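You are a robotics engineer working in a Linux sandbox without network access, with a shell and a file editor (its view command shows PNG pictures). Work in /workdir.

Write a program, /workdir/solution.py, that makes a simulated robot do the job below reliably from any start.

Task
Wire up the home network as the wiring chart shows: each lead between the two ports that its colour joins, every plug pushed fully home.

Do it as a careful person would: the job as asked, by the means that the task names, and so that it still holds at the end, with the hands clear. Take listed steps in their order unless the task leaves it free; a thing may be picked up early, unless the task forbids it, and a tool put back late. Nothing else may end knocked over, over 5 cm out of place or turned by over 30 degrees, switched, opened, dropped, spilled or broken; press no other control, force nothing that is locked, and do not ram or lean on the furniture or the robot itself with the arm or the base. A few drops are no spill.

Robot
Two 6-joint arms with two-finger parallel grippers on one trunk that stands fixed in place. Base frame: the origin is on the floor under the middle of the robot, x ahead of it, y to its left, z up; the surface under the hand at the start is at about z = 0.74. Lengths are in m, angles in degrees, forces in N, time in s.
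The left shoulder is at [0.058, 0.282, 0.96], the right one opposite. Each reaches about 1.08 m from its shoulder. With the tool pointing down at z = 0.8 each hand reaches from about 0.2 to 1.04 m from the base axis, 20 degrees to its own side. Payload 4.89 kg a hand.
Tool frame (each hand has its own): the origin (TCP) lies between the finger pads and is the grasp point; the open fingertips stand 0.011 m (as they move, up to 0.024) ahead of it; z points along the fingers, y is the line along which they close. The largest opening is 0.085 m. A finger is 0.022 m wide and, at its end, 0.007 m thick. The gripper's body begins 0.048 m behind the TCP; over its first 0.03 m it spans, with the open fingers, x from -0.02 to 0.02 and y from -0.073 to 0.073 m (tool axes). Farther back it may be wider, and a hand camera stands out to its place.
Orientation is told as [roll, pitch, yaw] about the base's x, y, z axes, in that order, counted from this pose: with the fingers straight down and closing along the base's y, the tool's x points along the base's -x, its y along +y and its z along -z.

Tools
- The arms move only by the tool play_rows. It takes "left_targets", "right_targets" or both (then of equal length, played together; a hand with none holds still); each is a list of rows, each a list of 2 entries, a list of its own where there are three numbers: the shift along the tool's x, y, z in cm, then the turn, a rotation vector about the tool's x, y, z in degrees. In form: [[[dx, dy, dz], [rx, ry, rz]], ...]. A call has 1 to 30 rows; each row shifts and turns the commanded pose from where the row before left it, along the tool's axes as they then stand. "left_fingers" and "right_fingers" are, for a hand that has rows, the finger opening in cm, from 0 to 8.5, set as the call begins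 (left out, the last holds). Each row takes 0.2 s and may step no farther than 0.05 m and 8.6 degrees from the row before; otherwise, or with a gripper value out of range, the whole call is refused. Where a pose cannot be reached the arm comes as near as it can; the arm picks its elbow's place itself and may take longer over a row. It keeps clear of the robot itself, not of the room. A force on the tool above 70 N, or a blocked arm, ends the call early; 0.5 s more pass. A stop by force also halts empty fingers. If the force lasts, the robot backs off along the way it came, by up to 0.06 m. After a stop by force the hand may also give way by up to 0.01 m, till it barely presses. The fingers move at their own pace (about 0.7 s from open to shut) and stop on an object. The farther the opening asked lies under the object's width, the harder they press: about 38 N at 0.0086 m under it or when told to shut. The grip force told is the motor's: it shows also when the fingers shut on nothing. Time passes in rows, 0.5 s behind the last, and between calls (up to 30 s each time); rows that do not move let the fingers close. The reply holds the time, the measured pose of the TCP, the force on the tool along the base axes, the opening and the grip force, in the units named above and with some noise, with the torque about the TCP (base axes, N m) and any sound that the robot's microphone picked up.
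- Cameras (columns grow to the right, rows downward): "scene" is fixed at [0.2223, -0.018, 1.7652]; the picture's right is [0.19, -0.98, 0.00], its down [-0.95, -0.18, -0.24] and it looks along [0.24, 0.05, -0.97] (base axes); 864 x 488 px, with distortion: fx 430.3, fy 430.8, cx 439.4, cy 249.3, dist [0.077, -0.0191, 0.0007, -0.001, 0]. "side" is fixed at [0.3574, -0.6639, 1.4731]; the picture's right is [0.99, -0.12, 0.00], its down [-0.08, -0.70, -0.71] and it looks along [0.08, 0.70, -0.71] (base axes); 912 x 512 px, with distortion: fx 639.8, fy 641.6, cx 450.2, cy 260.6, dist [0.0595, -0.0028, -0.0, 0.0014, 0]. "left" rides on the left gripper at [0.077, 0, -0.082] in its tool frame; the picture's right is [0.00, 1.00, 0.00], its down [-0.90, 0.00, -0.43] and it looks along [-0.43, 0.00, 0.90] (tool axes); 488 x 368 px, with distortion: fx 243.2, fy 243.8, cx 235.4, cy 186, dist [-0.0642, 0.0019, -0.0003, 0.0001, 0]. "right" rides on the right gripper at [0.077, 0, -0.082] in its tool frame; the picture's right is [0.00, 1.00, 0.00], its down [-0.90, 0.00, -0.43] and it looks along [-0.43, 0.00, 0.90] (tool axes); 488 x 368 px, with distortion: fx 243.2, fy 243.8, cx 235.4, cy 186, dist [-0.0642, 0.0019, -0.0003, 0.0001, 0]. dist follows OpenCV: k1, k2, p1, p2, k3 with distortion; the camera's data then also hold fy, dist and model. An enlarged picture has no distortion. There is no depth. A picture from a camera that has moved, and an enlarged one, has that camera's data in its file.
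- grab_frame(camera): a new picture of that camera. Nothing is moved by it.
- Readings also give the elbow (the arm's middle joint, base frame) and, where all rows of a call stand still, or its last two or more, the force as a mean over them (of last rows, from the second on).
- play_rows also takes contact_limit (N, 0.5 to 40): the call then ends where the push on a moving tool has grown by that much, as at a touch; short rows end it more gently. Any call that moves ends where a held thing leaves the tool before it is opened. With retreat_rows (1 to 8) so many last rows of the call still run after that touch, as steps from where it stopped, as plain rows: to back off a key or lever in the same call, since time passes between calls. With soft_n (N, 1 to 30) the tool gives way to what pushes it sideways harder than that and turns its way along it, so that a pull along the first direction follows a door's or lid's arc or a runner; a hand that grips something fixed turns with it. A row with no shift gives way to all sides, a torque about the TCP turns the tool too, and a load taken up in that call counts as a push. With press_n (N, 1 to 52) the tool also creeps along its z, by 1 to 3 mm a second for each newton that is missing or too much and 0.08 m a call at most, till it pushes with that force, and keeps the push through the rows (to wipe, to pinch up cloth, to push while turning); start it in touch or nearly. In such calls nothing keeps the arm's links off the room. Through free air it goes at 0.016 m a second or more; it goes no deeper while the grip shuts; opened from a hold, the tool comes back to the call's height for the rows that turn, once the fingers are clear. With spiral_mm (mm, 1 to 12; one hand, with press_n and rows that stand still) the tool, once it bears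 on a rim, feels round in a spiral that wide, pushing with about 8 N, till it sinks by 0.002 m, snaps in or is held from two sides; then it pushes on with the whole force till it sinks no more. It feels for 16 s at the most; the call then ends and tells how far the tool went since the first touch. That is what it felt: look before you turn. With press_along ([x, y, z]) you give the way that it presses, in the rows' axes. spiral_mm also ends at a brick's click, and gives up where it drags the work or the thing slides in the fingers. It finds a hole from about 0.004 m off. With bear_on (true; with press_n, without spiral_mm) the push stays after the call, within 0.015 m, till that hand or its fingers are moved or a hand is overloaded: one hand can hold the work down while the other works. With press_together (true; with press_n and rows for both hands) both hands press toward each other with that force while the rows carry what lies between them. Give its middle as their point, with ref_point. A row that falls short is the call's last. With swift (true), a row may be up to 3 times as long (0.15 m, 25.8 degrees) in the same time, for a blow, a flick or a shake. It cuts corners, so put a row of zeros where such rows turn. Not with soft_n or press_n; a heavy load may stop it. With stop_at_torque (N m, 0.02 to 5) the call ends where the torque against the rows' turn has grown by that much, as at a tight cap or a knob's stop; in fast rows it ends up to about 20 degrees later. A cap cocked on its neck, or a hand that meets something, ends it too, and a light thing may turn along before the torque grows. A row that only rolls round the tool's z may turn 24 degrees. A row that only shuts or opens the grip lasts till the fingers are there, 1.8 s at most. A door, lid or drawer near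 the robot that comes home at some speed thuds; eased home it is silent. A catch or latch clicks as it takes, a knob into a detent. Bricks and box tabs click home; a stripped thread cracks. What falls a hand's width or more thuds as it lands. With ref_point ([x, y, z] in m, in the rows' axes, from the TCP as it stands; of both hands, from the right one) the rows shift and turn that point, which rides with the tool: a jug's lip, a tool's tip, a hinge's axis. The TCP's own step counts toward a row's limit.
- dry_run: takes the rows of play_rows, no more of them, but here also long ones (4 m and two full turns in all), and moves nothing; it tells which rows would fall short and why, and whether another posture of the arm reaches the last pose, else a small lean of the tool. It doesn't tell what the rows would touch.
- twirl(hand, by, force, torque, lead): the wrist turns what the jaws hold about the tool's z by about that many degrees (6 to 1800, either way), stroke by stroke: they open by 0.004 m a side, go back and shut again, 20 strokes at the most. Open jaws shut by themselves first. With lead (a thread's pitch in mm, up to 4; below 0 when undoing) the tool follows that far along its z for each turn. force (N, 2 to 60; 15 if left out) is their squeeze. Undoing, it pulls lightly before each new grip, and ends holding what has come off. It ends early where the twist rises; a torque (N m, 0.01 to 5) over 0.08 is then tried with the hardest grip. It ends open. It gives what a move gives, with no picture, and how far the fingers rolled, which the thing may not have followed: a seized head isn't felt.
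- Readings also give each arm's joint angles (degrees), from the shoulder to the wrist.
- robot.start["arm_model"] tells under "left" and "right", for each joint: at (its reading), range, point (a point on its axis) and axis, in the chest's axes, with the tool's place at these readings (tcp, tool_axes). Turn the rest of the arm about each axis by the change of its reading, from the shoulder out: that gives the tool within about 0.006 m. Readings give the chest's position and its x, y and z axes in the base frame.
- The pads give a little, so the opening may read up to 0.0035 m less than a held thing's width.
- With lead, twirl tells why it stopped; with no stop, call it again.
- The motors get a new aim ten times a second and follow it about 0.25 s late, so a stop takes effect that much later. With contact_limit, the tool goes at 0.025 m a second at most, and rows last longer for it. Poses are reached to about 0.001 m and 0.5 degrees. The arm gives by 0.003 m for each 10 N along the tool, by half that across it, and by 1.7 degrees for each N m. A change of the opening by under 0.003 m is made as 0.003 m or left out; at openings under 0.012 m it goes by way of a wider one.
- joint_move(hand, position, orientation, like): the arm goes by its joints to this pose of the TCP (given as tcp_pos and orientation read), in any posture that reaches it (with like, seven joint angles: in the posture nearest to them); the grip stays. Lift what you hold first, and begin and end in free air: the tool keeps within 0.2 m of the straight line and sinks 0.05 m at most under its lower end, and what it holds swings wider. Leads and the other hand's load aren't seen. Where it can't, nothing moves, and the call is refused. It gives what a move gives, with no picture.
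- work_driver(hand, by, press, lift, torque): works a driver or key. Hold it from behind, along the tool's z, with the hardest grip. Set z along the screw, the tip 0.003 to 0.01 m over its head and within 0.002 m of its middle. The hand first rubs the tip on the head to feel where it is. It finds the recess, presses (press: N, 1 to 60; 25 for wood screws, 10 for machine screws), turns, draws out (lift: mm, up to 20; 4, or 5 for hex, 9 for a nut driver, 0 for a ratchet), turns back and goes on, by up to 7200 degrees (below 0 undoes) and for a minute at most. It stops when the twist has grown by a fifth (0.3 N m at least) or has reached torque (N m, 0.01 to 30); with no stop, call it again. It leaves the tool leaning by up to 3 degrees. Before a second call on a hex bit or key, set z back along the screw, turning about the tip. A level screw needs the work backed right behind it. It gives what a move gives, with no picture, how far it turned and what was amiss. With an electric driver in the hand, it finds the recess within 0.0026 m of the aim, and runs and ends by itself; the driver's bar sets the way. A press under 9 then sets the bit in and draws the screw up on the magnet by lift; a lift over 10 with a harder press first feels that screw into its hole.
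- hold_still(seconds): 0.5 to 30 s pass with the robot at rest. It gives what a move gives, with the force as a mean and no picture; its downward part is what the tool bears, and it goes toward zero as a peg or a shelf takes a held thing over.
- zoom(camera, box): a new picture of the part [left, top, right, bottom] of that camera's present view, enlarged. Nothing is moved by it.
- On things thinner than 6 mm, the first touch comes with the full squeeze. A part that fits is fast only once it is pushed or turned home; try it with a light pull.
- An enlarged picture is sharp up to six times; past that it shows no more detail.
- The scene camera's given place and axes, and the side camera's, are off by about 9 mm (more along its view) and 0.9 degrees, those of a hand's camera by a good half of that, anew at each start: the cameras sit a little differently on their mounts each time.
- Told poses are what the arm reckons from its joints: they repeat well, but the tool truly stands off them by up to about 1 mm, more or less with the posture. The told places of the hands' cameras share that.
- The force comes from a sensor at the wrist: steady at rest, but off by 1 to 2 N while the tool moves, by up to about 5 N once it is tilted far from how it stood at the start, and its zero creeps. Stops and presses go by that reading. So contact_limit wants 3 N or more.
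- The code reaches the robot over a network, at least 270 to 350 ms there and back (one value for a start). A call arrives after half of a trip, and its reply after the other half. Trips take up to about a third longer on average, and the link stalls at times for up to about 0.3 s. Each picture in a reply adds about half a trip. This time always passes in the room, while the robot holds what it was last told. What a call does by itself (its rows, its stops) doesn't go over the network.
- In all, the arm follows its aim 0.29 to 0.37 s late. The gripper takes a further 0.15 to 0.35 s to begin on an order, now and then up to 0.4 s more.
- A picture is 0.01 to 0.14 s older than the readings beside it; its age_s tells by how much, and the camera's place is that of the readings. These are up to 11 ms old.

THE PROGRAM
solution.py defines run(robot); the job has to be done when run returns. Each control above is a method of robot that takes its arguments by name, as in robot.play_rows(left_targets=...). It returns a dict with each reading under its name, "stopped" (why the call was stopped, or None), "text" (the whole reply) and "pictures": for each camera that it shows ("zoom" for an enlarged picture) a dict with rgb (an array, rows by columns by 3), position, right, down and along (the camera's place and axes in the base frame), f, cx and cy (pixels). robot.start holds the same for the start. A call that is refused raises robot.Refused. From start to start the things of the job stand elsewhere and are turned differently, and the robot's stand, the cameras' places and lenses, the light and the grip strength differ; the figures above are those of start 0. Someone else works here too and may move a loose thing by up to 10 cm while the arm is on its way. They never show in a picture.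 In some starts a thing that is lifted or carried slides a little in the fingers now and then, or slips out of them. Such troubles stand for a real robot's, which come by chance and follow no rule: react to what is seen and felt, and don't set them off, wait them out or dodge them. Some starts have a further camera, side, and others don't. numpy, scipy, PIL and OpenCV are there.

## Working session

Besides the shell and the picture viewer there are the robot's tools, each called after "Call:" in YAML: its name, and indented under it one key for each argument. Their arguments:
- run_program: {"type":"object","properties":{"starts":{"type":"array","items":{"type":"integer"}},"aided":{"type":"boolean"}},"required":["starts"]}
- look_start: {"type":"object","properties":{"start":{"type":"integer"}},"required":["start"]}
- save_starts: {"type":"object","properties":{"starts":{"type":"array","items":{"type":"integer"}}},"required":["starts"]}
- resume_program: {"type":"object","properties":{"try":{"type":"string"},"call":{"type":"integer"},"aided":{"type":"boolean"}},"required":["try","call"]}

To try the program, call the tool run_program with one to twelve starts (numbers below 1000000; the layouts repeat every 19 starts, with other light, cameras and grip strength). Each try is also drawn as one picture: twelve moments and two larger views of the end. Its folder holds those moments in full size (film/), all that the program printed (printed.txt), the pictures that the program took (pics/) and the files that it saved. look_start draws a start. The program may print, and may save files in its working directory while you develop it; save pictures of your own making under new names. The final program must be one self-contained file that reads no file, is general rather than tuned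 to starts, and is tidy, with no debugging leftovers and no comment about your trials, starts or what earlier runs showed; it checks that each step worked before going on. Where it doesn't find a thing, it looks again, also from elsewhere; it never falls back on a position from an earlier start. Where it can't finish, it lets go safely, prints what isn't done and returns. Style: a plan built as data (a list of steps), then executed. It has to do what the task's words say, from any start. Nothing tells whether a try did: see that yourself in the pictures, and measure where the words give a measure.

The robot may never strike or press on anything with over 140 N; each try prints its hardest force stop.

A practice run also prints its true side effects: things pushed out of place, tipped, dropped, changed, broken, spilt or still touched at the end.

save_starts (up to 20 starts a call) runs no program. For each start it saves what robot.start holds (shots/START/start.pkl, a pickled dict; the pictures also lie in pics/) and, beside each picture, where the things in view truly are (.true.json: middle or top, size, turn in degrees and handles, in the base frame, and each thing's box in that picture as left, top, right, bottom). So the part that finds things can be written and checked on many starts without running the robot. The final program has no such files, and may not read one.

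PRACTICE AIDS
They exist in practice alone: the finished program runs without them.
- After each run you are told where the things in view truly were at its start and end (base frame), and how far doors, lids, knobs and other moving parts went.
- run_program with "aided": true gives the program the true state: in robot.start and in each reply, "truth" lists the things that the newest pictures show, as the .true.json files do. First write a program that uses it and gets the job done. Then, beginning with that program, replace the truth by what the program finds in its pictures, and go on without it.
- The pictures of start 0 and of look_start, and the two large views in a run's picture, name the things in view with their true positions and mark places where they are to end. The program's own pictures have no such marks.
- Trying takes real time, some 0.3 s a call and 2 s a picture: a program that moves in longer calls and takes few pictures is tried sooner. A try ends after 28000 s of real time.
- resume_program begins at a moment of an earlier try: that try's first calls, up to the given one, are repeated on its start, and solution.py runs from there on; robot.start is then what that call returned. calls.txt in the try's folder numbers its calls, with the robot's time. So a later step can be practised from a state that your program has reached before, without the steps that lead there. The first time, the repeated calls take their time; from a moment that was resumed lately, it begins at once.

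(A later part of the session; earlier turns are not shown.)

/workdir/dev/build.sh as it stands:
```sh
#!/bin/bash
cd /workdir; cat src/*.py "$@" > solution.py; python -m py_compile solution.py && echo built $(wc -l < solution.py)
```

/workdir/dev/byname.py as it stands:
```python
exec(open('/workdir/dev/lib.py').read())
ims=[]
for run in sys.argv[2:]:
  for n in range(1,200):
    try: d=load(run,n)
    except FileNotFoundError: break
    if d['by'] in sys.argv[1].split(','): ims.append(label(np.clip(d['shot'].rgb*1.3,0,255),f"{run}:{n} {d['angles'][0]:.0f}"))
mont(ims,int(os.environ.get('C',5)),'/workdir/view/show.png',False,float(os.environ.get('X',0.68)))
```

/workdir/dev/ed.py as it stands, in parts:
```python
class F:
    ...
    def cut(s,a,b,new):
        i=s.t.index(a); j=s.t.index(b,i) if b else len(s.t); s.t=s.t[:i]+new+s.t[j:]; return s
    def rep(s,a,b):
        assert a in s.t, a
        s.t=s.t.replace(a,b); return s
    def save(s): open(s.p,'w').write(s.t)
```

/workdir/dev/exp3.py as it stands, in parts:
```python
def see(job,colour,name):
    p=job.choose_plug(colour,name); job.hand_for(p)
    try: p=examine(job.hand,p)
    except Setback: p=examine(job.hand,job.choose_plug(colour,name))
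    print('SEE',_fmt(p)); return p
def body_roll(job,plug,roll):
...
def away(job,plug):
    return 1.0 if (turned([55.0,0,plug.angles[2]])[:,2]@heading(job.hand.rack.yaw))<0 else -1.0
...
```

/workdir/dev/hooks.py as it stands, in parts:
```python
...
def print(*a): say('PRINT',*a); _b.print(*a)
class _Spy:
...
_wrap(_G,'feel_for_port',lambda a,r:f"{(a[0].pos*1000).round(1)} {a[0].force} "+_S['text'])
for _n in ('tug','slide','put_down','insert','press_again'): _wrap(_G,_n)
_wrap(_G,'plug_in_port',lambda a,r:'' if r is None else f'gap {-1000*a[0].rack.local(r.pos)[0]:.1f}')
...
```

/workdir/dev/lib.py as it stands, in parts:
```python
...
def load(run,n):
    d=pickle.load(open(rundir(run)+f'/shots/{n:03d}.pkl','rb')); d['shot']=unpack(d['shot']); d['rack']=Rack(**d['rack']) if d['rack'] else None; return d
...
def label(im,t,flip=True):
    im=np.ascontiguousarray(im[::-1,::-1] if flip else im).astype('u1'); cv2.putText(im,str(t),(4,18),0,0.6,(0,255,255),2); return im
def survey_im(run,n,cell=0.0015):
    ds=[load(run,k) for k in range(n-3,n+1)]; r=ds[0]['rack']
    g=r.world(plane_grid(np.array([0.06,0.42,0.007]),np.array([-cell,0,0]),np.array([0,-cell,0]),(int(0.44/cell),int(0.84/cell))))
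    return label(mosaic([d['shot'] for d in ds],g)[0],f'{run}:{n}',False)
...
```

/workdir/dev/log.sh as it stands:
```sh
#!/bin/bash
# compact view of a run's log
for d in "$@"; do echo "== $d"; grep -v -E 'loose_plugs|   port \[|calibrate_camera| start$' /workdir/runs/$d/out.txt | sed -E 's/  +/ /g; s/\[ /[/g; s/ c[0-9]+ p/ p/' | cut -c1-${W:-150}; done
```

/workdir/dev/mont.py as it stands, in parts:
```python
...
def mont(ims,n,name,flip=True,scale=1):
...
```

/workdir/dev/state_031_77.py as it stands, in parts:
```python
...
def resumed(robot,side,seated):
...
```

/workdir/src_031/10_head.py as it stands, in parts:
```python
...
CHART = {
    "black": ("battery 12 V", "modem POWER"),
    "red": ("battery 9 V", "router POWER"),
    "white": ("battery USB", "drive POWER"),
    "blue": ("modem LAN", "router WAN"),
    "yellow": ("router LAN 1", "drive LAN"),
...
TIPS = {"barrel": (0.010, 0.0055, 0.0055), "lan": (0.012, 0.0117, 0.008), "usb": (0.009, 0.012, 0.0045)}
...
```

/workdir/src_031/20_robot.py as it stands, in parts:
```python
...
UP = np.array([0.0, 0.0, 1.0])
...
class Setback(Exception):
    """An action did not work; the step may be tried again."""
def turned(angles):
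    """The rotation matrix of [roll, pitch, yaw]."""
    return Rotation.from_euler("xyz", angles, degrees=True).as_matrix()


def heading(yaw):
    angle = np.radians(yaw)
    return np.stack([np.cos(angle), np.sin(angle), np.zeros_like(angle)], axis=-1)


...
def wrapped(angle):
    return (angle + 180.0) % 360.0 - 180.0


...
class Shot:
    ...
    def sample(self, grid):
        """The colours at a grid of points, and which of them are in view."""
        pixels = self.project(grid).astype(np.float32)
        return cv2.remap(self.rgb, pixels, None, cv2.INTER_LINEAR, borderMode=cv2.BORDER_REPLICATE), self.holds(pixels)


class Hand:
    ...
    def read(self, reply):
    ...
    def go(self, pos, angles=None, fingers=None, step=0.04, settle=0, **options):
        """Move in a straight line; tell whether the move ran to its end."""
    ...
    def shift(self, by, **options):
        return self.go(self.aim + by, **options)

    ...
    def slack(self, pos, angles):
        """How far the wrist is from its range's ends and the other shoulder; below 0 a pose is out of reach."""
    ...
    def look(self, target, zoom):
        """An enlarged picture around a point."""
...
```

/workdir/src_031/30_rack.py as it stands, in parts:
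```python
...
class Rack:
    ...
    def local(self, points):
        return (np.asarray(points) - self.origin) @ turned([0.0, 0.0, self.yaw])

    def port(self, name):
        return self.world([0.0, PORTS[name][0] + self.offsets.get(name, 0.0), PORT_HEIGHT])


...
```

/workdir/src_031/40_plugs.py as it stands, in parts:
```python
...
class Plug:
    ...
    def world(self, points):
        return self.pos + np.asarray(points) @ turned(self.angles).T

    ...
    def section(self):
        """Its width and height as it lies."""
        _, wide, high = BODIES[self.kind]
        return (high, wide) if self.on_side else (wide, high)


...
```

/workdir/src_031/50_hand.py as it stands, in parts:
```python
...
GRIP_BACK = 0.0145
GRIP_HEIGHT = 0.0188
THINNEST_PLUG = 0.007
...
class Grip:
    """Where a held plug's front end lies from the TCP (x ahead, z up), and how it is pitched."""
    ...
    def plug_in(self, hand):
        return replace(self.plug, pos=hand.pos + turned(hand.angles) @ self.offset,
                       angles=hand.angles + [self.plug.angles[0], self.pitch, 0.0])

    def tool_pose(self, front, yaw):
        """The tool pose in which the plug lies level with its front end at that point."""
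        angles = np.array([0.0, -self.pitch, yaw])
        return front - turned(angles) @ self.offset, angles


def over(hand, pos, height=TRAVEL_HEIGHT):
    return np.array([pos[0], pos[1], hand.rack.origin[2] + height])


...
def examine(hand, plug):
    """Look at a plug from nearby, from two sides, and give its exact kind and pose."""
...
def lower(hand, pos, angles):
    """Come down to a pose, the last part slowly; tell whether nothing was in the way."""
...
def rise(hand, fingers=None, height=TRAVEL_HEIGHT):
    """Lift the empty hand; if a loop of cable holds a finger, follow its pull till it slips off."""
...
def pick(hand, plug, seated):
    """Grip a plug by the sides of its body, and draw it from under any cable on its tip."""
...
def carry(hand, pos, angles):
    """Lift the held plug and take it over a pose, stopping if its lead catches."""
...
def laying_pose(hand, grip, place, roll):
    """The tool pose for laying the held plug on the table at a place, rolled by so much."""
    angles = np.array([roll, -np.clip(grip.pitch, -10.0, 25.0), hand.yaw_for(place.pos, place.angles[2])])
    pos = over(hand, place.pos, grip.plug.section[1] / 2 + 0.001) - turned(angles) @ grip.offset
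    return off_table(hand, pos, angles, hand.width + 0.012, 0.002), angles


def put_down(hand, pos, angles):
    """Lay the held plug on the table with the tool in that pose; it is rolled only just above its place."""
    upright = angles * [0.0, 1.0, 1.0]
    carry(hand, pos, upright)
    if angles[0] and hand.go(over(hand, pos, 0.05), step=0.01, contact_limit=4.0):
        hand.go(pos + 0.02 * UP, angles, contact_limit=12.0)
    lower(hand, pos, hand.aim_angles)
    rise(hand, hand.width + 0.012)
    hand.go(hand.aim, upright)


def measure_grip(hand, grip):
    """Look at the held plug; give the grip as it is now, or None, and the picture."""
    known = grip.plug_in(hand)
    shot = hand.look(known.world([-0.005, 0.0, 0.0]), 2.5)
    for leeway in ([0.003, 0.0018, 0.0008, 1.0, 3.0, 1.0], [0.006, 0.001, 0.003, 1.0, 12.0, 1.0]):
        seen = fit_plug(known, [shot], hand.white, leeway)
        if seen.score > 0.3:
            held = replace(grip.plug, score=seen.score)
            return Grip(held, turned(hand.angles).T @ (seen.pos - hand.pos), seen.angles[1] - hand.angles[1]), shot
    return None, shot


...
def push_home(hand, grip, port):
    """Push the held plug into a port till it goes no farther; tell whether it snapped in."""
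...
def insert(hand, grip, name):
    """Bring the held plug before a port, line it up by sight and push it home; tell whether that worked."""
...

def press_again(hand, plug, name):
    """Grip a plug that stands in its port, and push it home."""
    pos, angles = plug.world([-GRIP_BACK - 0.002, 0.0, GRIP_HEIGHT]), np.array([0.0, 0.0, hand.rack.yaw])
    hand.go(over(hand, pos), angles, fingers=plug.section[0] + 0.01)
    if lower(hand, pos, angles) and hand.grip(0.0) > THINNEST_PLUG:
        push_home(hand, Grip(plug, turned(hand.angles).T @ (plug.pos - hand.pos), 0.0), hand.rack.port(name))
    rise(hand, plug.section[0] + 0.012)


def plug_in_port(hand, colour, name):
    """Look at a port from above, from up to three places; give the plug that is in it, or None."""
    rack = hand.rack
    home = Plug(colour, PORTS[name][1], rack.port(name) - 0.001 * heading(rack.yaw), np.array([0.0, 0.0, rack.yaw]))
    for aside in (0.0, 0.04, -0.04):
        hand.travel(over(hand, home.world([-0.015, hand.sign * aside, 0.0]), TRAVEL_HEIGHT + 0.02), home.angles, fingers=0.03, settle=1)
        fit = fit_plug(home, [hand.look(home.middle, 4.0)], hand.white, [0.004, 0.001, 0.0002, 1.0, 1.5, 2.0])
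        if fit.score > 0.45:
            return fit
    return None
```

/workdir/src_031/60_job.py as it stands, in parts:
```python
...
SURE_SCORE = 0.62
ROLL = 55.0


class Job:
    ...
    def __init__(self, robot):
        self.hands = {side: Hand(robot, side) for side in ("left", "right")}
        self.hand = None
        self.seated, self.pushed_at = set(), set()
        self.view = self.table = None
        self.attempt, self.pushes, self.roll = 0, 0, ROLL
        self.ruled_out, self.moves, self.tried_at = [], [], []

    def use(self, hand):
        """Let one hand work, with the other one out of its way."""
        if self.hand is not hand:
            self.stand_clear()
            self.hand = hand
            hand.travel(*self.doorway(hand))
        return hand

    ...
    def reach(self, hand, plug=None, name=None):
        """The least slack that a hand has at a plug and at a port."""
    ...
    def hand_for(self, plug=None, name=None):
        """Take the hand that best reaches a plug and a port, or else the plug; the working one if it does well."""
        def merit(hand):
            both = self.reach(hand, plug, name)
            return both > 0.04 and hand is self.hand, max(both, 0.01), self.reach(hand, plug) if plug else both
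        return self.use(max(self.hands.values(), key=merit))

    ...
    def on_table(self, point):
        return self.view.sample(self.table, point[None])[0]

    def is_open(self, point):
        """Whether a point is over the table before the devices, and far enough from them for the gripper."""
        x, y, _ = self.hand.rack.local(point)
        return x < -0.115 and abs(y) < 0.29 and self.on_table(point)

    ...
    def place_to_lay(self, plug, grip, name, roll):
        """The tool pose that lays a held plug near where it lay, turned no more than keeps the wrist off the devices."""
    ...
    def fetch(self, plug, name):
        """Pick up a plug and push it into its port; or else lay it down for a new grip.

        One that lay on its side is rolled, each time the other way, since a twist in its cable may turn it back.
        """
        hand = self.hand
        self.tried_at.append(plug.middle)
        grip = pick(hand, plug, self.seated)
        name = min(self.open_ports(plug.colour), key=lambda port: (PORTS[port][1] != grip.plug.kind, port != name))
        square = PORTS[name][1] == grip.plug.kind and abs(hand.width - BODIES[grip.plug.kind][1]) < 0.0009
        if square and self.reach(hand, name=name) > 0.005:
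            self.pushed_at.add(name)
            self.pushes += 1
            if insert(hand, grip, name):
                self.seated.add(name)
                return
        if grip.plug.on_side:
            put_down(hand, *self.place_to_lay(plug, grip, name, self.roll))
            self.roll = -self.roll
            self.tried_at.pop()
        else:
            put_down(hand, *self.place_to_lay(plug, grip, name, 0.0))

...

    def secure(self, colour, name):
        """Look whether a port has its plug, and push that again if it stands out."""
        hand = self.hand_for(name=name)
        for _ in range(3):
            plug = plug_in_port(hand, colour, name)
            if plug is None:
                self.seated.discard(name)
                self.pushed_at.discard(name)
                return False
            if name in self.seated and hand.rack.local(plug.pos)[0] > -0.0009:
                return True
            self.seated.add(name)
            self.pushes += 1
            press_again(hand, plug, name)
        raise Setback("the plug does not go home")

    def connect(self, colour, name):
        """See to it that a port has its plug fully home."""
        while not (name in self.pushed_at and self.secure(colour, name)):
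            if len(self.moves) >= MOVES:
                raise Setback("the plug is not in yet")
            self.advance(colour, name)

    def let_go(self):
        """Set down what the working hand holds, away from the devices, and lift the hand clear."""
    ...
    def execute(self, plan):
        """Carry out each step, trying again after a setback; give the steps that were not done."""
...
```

View /workdir/view/show.png

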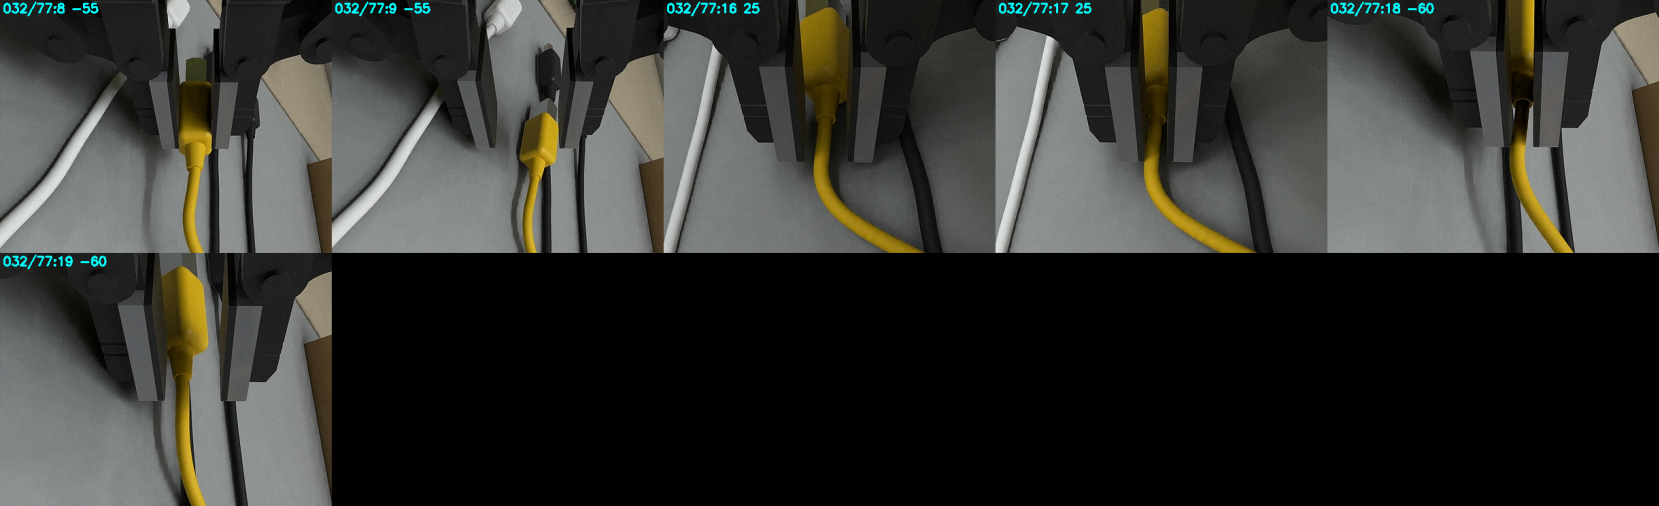

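```bash
cd /workdir; cat >> dev/exp3.py <<'EOF'
def taut(job,plug,roll=0.0):
    rack=job.hand.rack
    anchor=rack.port(next(iter(job.seated.intersection(CHART[plug.colour]))))-0.04*heading(rack.yaw)
    best=None
    for hand in job.hands.values():
        for way in rack.yaw+180.0+np.arange(-75.0,76.0,5.0):
            spot=over(hand,anchor+0.44*heading(way),0.007)
            place=replace(plug,pos=spot,angles=np.array([0.0,0.0,way]))
            s=min(job.reach(hand,plug),job.reach(hand,place))
            if job.is_open(spot) and job.on_table(spot+0.03*heading(way)) and s>0.015:
                clutter=job.view.sample(job.view.cables,spot+np.array([[x,y,0] for x in np.linspace(-.03,.03,21) for y in np.linspace(-.03,.03,21)])).mean()
                c=clutter+0.0005*abs(wrapped(way-plug.angles[2]))
                if best is None or c<best[0]: best=(c,hand,way,place)
    _,hand,way,place=best
    print('taut',hand.side,way,place.pos)
    if hand is not job.hand:
        job.use(hand); plug=examine(hand,plug)
    grip=pick(hand,plug,job.seated)
    pos,angles=laying_pose(hand,grip,place,0.0)
    carry(hand,pos-0.06*heading(way),angles)
    hand.go(over(hand,pos-0.05*heading(way),0.05),step=0.01,contact_limit=4.0)
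    hand.shift(0.13*heading(way),step=0.002,contact_limit=3.0)
    print('length',np.linalg.norm((grip.plug_in(hand).pos-anchor)[:2]),hand.force,hand.stopped)
    hand.shift(-0.012*heading(way),step=0.004)
    lower(hand,np.r_[hand.aim[:2],pos[2]],angles)
    hand.look(grip.plug_in(hand).middle,2.0)
    hand.grip(hand.width+0.016)
    hand.look(grip.plug_in(hand).middle,2.0)
    rise(hand)
EOF
cat > dev/exp3a.py <<'EOF'

def run(robot):
    job=resumed(_Spy(robot),'left',['router LAN 1'])
    p=see(job,'yellow','drive LAN')
    taut(job,p)
    p=see(job,'yellow','drive LAN')
    if p.on_side:
        body_roll(job,p,55.0*away(job,p))
        p=see(job,'yellow','drive LAN')
EOF
dev/build.sh dev/hooks.py dev/state_031_77.py dev/exp3.py dev/exp3a.py
```

```text
built 1758
```

Call:
resume_program:
  try: "031_start77"
  call: 156

```text
start 77: the program ran to its end; ended at 541 s after 73 calls; force stops 0; side effects: none; picture: runs/033_start77/film.png
truly, at the start (base frame, m): black lead middle [0.48, 0.158, 0.743]; black plug middle [0.463, 0.298, 0.746], turned 4.0 degrees; black plug middle [0.504, 0.297, 0.746], turned -2.0 degrees; red lead middle [0.312, -0.026, 0.742]; red plug middle [0.339, -0.165, 0.746], turned -161.0 degrees; red plug middle [0.377, -0.151, 0.746], turned -161.0 degrees; white lead middle [0.353, 0.173, 0.742]; white plug middle [0.382, 0.311, 0.745], turned -20.0 degrees; white plug middle [0.419, 0.298, 0.746], turned -20.0 degrees; blue lead middle [0.494, -0.091, 0.742]; blue plug middle [0.49, -0.235, 0.746], turned -173.0 degrees; blue plug middle [0.529, -0.23, 0.746], turned -173.0 degrees; yellow lead middle [0.53, 0.161, 0.744]; yellow plug middle [0.606, 0.284, 0.746], turned -37.0 degrees; yellow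 plug middle [0.639, 0.251, 0.746], turned -43.0 degrees; main board middle [0.573, -0.425, 0.769], turned -90.0 degrees
truly, at the end (base frame, m): black lead middle [0.431, 0.179, 0.748]; black plug middle [0.449, 0.312, 0.746], turned -36.0 degrees; black plug middle [0.484, 0.306, 0.746], turned -66.0 degrees; red lead middle [0.312, -0.026, 0.742]; red plug middle [0.339, -0.165, 0.746], turned -161.0 degrees; red plug middle [0.377, -0.151, 0.746], turned -161.0 degrees; white lead middle [0.353, 0.173, 0.742]; white plug middle [0.382, 0.311, 0.745], turned -17.0 degrees; white plug middle [0.419, 0.298, 0.746], turned -20.0 degrees; blue lead middle [0.494, -0.091, 0.742]; blue plug middle [0.49, -0.235, 0.746], turned -173.0 degrees; blue plug middle [0.529, -0.23, 0.746], turned -173.0 degrees; yellow lead middle [0.481, 0.067, 0.763]; yellow plug middle [0.646, -0.101, 0.786], turned -92.0 degrees; yellow plug middle [0.35, 0.269, 0.749], turned -118.0 degrees; folded red t-shirt middle [0.494, 0.511, 0.792], turned -90.0 degrees
SEE <yellow lan [418.2 222.4 747.8] [87.3 -0.  90.3] s0.87>
taut left 130.05557670674122 [0.335  0.2354 0.7466]
length 0.5136031454783867 [ 1.7 -2.2 -0.1] stopped in row 5 (left hand): the force on the tool changed by as much as was asked; the commanded pose now lies on the row's line, as far along as the tool got
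SEE <yellow lan [347.6 261.5 747.1] [ 69.7   0.  159.9] s0.89>
slack -0.325 wrist [-0.3831  0.051   0.1693]
SEE <yellow lan [349.6 269.4 747.1] [ 67.1   0.  151.8] s0.86>
```

```bash
cd /workdir; W=170 dev/log.sh 033_start77 | head -24; python - <<'EOF'
exec(open('/workdir/dev/lib.py').read())
run='033/77'; ims=[]; by=[]
for n in range(1,40):
    try: d=load(run,n)
    except FileNotFoundError: break
    by.append((n,d['by']))
print(by)
last=[n for (n,b),(m,c) in zip(by,by[1:]+[(0,'')]) if b in('survey','<listcomp>') and c!=b]
for n in last: ims.append(cv2.resize(np.clip(survey_im(run,n)*1.3,0,255).astype('u1'),(488,256)))
for n,b in by:
    if b=='taut': ims.append(cv2.resize(label(np.clip(load(run,n)['shot'].rgb*1.3,0,255),n),(488,368))[56:312])
mont(ims,3,'/workdir/view/show.png',False)
EOF
```

```text
== 033_start77
[379 p6] examine right -> <yellow lan [418.2 222.4 747.8] [87.3 -0. 90.3] s0.87> no truth
[379 p6] PRINT SEE <yellow lan [418.2 222.4 747.8] [87.3 -0. 90.3] s0.87>
[379 p6] PRINT taut left 130.05557670674122 [0.335 0.2354 0.7466]
[410 p8] examine left -> <yellow lan [417.3 223.6 747.1] [87.9 -0. 90.5] s0.91> no truth
[423 p9] pick left -> <grip [13.54 0. -19.48] p-0.5 roll90> w 0.0127 z 27.3 s0.89 no truth
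[451 p9] stop at [296.6 281.9 789.6] [1.7 -2.2 -0.1] w 0.0127
[451 p9] PRINT length 0.5136031454783867 [1.7 -2.2 -0.1] stopped in row 5 (left hand): the force on the tool changed by as much as was asked; the commanded pose now lies 
[488 p17] examine left -> <yellow lan [347.6 261.5 747.1] [69.7 0. 159.9] s0.89> no truth
[488 p17] PRINT SEE <yellow lan [347.6 261.5 747.1] [69.7 0. 159.9] s0.89>
[501 p18] pick left -> <grip [13.88 0. -19.46] p-0.4 roll90> w 0.0127 z 27.2 s0.74 no truth
[501 p18] PRINT slack -0.325 wrist [-0.3831 0.051 0.1693]
[504 p18] REACH left hand out of reach, approached as far as the arm can: row 3 (row 3: joint 6 at its end (1 is at the shoulder); short by 0.003 m and 7.0 degrees)
[504 p18] stop at [347.1 259. 776.3] [0.4 0.3 0.6] w 0.0127
[505 p18] REACH left hand out of reach, approached as far as the arm can: row 1 (row 1: joint 6 at its end (1 is at the shoulder); short by 0.003 m and 6.0 degrees)
[505 p18] stop at [347.7 260.1 776.5] [-0.3 0.2 0.5] w 0.0127
[540 p26] examine left -> <yellow lan [349.6 269.4 747.1] [67.1 0. 151.8] s0.86> no truth
[540 p26] PRINT SEE <yellow lan [349.6 269.4 747.1] [67.1 0. 151.8] s0.86>
[(1, 'survey'), (2, 'survey'), (3, 'survey'), (4, 'survey'), (5, 'examine'), (6, 'examine'), (7, 'examine'), (8, 'examine'), (9, 'pick'), (10, 'taut'), (11, 'taut'), (12, 'survey'), (13, 'survey'), (14, 'survey'), (15, 'survey'), (16, 'examine'), (17, 'examine'), (18, 'pick'), (19, 'body_roll'), (20, 'body_roll'), (21, 'survey'), (22, 'survey'), (23, 'survey'), (24, 'survey'), (25, 'examine'), (26, 'examine')]
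```

View /workdir/view/show.png

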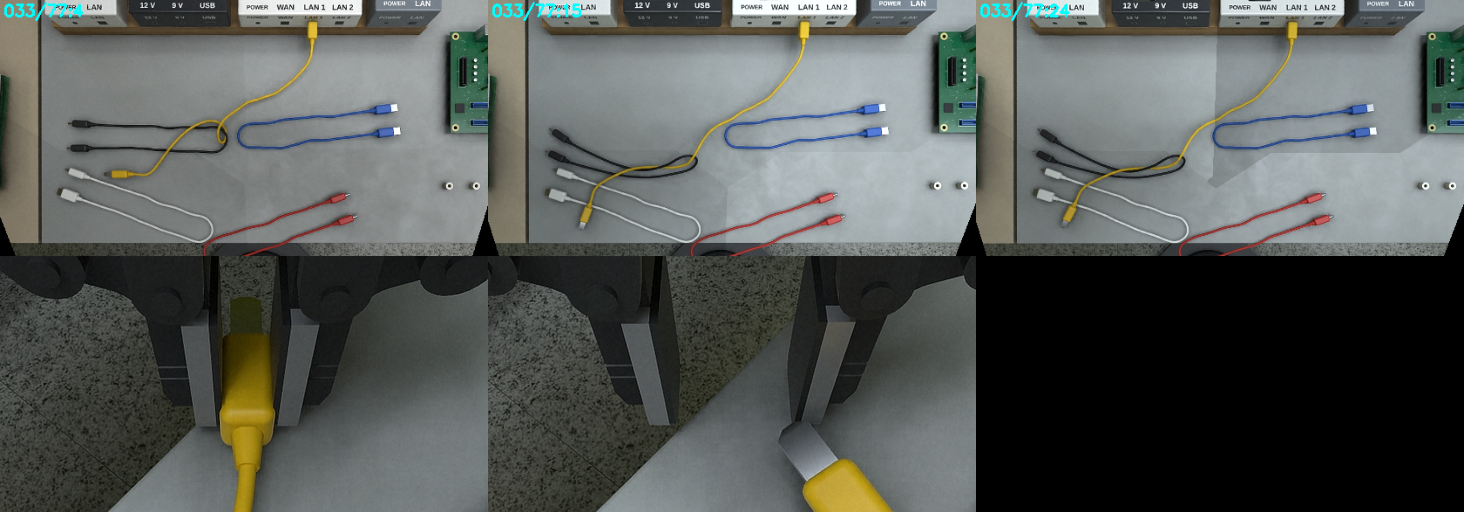

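```bash
cd /workdir; cat >> dev/exp3.py <<'EOF'
def hang_roll(job,plug,roll,name,height=0.22,pitch=40.0):
    hand=job.hand
    grip=pick(hand,plug,job.seated)
    pos,angles=job.place_to_lay(plug,grip,name,roll)
    print('place',pos,angles)
    top=over(hand,pos-0.08*heading(angles[2]),height)
    while pitch>0 and hand.slack(top,[0,pitch,angles[2]])<0.015: pitch-=10
    ok=hand.go(over(hand,hand.aim),step=0.02,contact_limit=6.0) and hand.go(top,[0.0,pitch,angles[2]],step=0.02,contact_limit=8.0)
    print('top',ok,pitch,hand.pos)
    hand.go(over(hand,pos,0.1),angles,step=0.02,contact_limit=12.0)
    lower(hand,pos,angles)
    hand.look(grip.plug_in(hand).middle,1.5)
    hand.grip(hand.width+0.012)
    hand.look(grip.plug_in(hand).middle,1.5)
    rise(hand); hand.go(hand.aim,angles*UP)
def trial(job,colour,name,n=2):
    p=see(job,colour,name); s=away(job,p)
    for k in range(n):
        if not p.on_side: break
        try: hang_roll(job,p,55.0*s*(-1)**k,name)
        except Setback as e: print(e); job.let_go()
        p=see(job,colour,name)
EOF
cat > dev/exp3a.py <<'EOF'

def run(robot):
    trial(resumed(_Spy(robot),'left',['router LAN 1']),'yellow','drive LAN')
EOF
cat > dev/exp3b.py <<'EOF'

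def run(robot):
    trial(resumed(_Spy(robot),'left',['router LAN 1','drive LAN','router WAN','modem LAN','drive POWER']),'white','battery USB')
EOF
dev/build.sh dev/hooks.py dev/state_031_77.py dev/exp3.py dev/exp3a.py
```

```text
built 1774
```

Call:
resume_program:
  try: "031_start77"
  call: 156

```text
start 77: the program ran to its end; ended at 447 s after 34 calls; force stops 0; side effects: none; picture: runs/034_start77/film.png
truly, at the start (base frame, m): black lead middle [0.48, 0.158, 0.743]; black plug middle [0.463, 0.298, 0.746], turned 4.0 degrees; black plug middle [0.504, 0.297, 0.746], turned -2.0 degrees; red lead middle [0.312, -0.026, 0.742]; red plug middle [0.339, -0.165, 0.746], turned -161.0 degrees; red plug middle [0.377, -0.151, 0.746], turned -161.0 degrees; white lead middle [0.353, 0.173, 0.742]; white plug middle [0.382, 0.311, 0.745], turned -20.0 degrees; white plug middle [0.419, 0.298, 0.746], turned -20.0 degrees; blue lead middle [0.494, -0.091, 0.742]; blue plug middle [0.49, -0.235, 0.746], turned -173.0 degrees; blue plug middle [0.529, -0.23, 0.746], turned -173.0 degrees; yellow lead middle [0.53, 0.161, 0.744]; yellow plug middle [0.606, 0.284, 0.746], turned -37.0 degrees; yellow plug middle [0.639, 0.251, 0.746], turned -43.0 degrees; main board middle [0.573, -0.425, 0.769], turned -90.0 degrees
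truly, at the end (base frame, m): black lead middle [0.468, 0.126, 0.744]; black plug middle [0.463, 0.267, 0.746], turned -2.0 degrees; black plug middle [0.497, 0.263, 0.746], turned -10.0 degrees; red lead middle [0.312, -0.026, 0.742]; red plug middle [0.339, -0.165, 0.746], turned -161.0 degrees; red plug middle [0.377, -0.151, 0.746], turned -161.0 degrees; white lead middle [0.353, 0.173, 0.742]; white plug middle [0.382, 0.311, 0.745], turned -20.0 degrees; white plug middle [0.419, 0.298, 0.746], turned -20.0 degrees; blue lead middle [0.494, -0.091, 0.742]; blue plug middle [0.49, -0.235, 0.746], turned -173.0 degrees; blue plug middle [0.529, -0.23, 0.746], turned -173.0 degrees; yellow lead middle [0.504, 0.024, 0.759]; yellow plug middle [0.646, -0.101, 0.786], turned -91.0 degrees; yellow plug middle [0.445, 0.196, 0.75], turned -18.0 degrees; folded white t-shirt middle [0.5, 0.505, 0.771], turned -89.0 degrees
SEE <yellow lan [418.3 222.5 747.8] [87.4 -0.  90.5] s0.88>
place [0.4128 0.1848 0.7722] [-55.      -0.106   90.4752]
top True 40.0 [0.4139 0.104  0.9597]
SEE <yellow lan [445.1 194.9 746.8] [-13.8  -0.   76.6] s0.79>
```

```bash
cd /workdir; dev/build.sh dev/hooks.py dev/state_022_45.py dev/exp3.py dev/exp3b.py
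```

```text
built 1774
```

Call:
resume_program:
  try: "022_start45"
  call: 428

```text
start 45: the program ran to its end; ended at 1269 s after 60 calls; force stops 0; side effects: none; picture: runs/035_start45/film.png
truly, at the start (base frame, m): black lead middle [0.417, 0.106, 0.743]; black plug middle [0.434, 0.245, 0.746], turned -10.0 degrees; black plug middle [0.473, 0.236, 0.746], turned -11.0 degrees; red lead middle [0.315, -0.107, 0.742]; red plug middle [0.326, -0.248, 0.746], turned -167.0 degrees; red plug middle [0.365, -0.239, 0.746], turned -167.0 degrees; white lead middle [0.442, 0.073, 0.744]; white plug middle [0.349, 0.186, 0.745], turned 23.0 degrees; white plug middle [0.399, 0.203, 0.746], turned 39.0 degrees; blue lead middle [0.513, -0.153, 0.742]; blue plug middle [0.41, -0.254, 0.746], turned 143.0 degrees; blue plug middle [0.443, -0.277, 0.746], turned 143.0 degrees; yellow lead middle [0.577, 0.053, 0.742]; yellow plug middle [0.542, 0.189, 0.746], turned 5.0 degrees; yellow plug middle [0.582, 0.198, 0.746], turned 5.0 degrees; wiring chart middle [0.841, 0.014, 0.948], turned -90.0 degrees
truly, at the end (base frame, m): black lead middle [0.405, -0.027, 0.743]; black plug middle [0.397, 0.116, 0.746], turned -3.0 degrees; black plug middle [0.436, 0.109, 0.746], turned -2.0 degrees; red lead middle [0.315, -0.107, 0.742]; red plug middle [0.326, -0.248, 0.746], turned -167.0 degrees; red plug middle [0.365, -0.239, 0.746], turned -167.0 degrees; white lead middle [0.414, -0.071, 0.755]; white plug middle [0.316, 0.083, 0.748], turned -37.0 degrees; white plug middle [0.594, -0.219, 0.786], turned -93.0 degrees; blue lead middle [0.529, 0.095, 0.762]; blue plug middle [0.596, 0.233, 0.786], turned 90.0 degrees;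 blue plug middle [0.596, -0.058, 0.786], turned -90.0 degrees; yellow lead middle [0.518, -0.145, 0.77]; yellow plug middle [0.596, -0.102, 0.786], turned -90.0 degrees; yellow plug middle [0.596, -0.262, 0.786], turned -90.0 degrees; spacer middle [0.348, -0.341, 0.746], turned 90.0 degrees
SEE <white usb [292.8  61.2 748.2] [96.4  0.  14.3] s0.99>
place [0.3282 0.0517 0.7702] [-55.      -0.1811  14.2834]
top True 40.0 [0.2511 0.0316 0.9593]
SEE <white usb [320.5  42.4 748.2] [ 89.4   0.  -21.9] s0.95>
place [0.3269 0.0254 0.7703] [ 55.       0.8391 -21.9243]
top False 40.0 [0.2555 0.053  0.9593]
SEE <white usb [315.8  81.5 748.2] [ 89.5   0.  -23.6] s0.96>
```

Call:
resume_program:
  try: "022_start45"
  call: 261

```text
start 45: the program ran to its end; ended at 740 s after 34 calls; force stops 0; side effects: none; picture: runs/036_start45/film.png
truly, at the start (base frame, m): black lead middle [0.417, 0.106, 0.743]; black plug middle [0.434, 0.245, 0.746], turned -10.0 degrees; black plug middle [0.473, 0.236, 0.746], turned -11.0 degrees; red lead middle [0.315, -0.107, 0.742]; red plug middle [0.326, -0.248, 0.746], turned -167.0 degrees; red plug middle [0.365, -0.239, 0.746], turned -167.0 degrees; white lead middle [0.442, 0.073, 0.744]; white plug middle [0.349, 0.186, 0.745], turned 23.0 degrees; white plug middle [0.399, 0.203, 0.746], turned 39.0 degrees; blue lead middle [0.513, -0.153, 0.742]; blue plug middle [0.41, -0.254, 0.746], turned 143.0 degrees; blue plug middle [0.443, -0.277, 0.746], turned 143.0 degrees; yellow lead middle [0.577, 0.053, 0.742]; yellow plug middle [0.542, 0.189, 0.746], turned 5.0 degrees; yellow plug middle [0.582, 0.198, 0.746], turned 5.0 degrees; wiring chart middle [0.841, 0.014, 0.948], turned -90.0 degrees
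truly, at the end (base frame, m): black lead middle [0.448, 0.031, 0.743]; black plug middle [0.433, 0.173, 0.746], turned -3.0 degrees; black plug middle [0.473, 0.168, 0.746], turned -3.0 degrees; red lead middle [0.315, -0.107, 0.742]; red plug middle [0.326, -0.248, 0.746], turned -167.0 degrees; red plug middle [0.365, -0.239, 0.746], turned -168.0 degrees; white lead middle [0.442, -0.101, 0.764]; white plug middle [0.321, 0.049, 0.745], turned 154.0 degrees; white plug middle [0.594, -0.22, 0.786], turned -90.0 degrees; blue lead middle [0.529, 0.095, 0.762]; blue plug middle [0.596, 0.233, 0.786], turned 90.0 degrees; blue plug middle [0.596, -0.058, 0.786], turned -90.0 degrees; yellow lead middle [0.518, -0.143, 0.77]; yellow plug middle [0.596, -0.102, 0.786], turned -90.0 degrees; yellow plug middle [0.596, -0.262, 0.786], turned -90.0 degrees; spacer middle [0.348, -0.341, 0.746], turned 90.0 degrees
SEE <white usb [345.3 167.4 748. ] [ 90.4   0.  117.3] s0.97>
place [0.334  0.0458 0.7701] [-55.       0.3667  92.3233]
top True 40.0 [ 0.3367 -0.0337  0.958 ]
SEE <white usb [322.2  49.4 744.5] [ 2.2  0.  63.9] s0.94>
```

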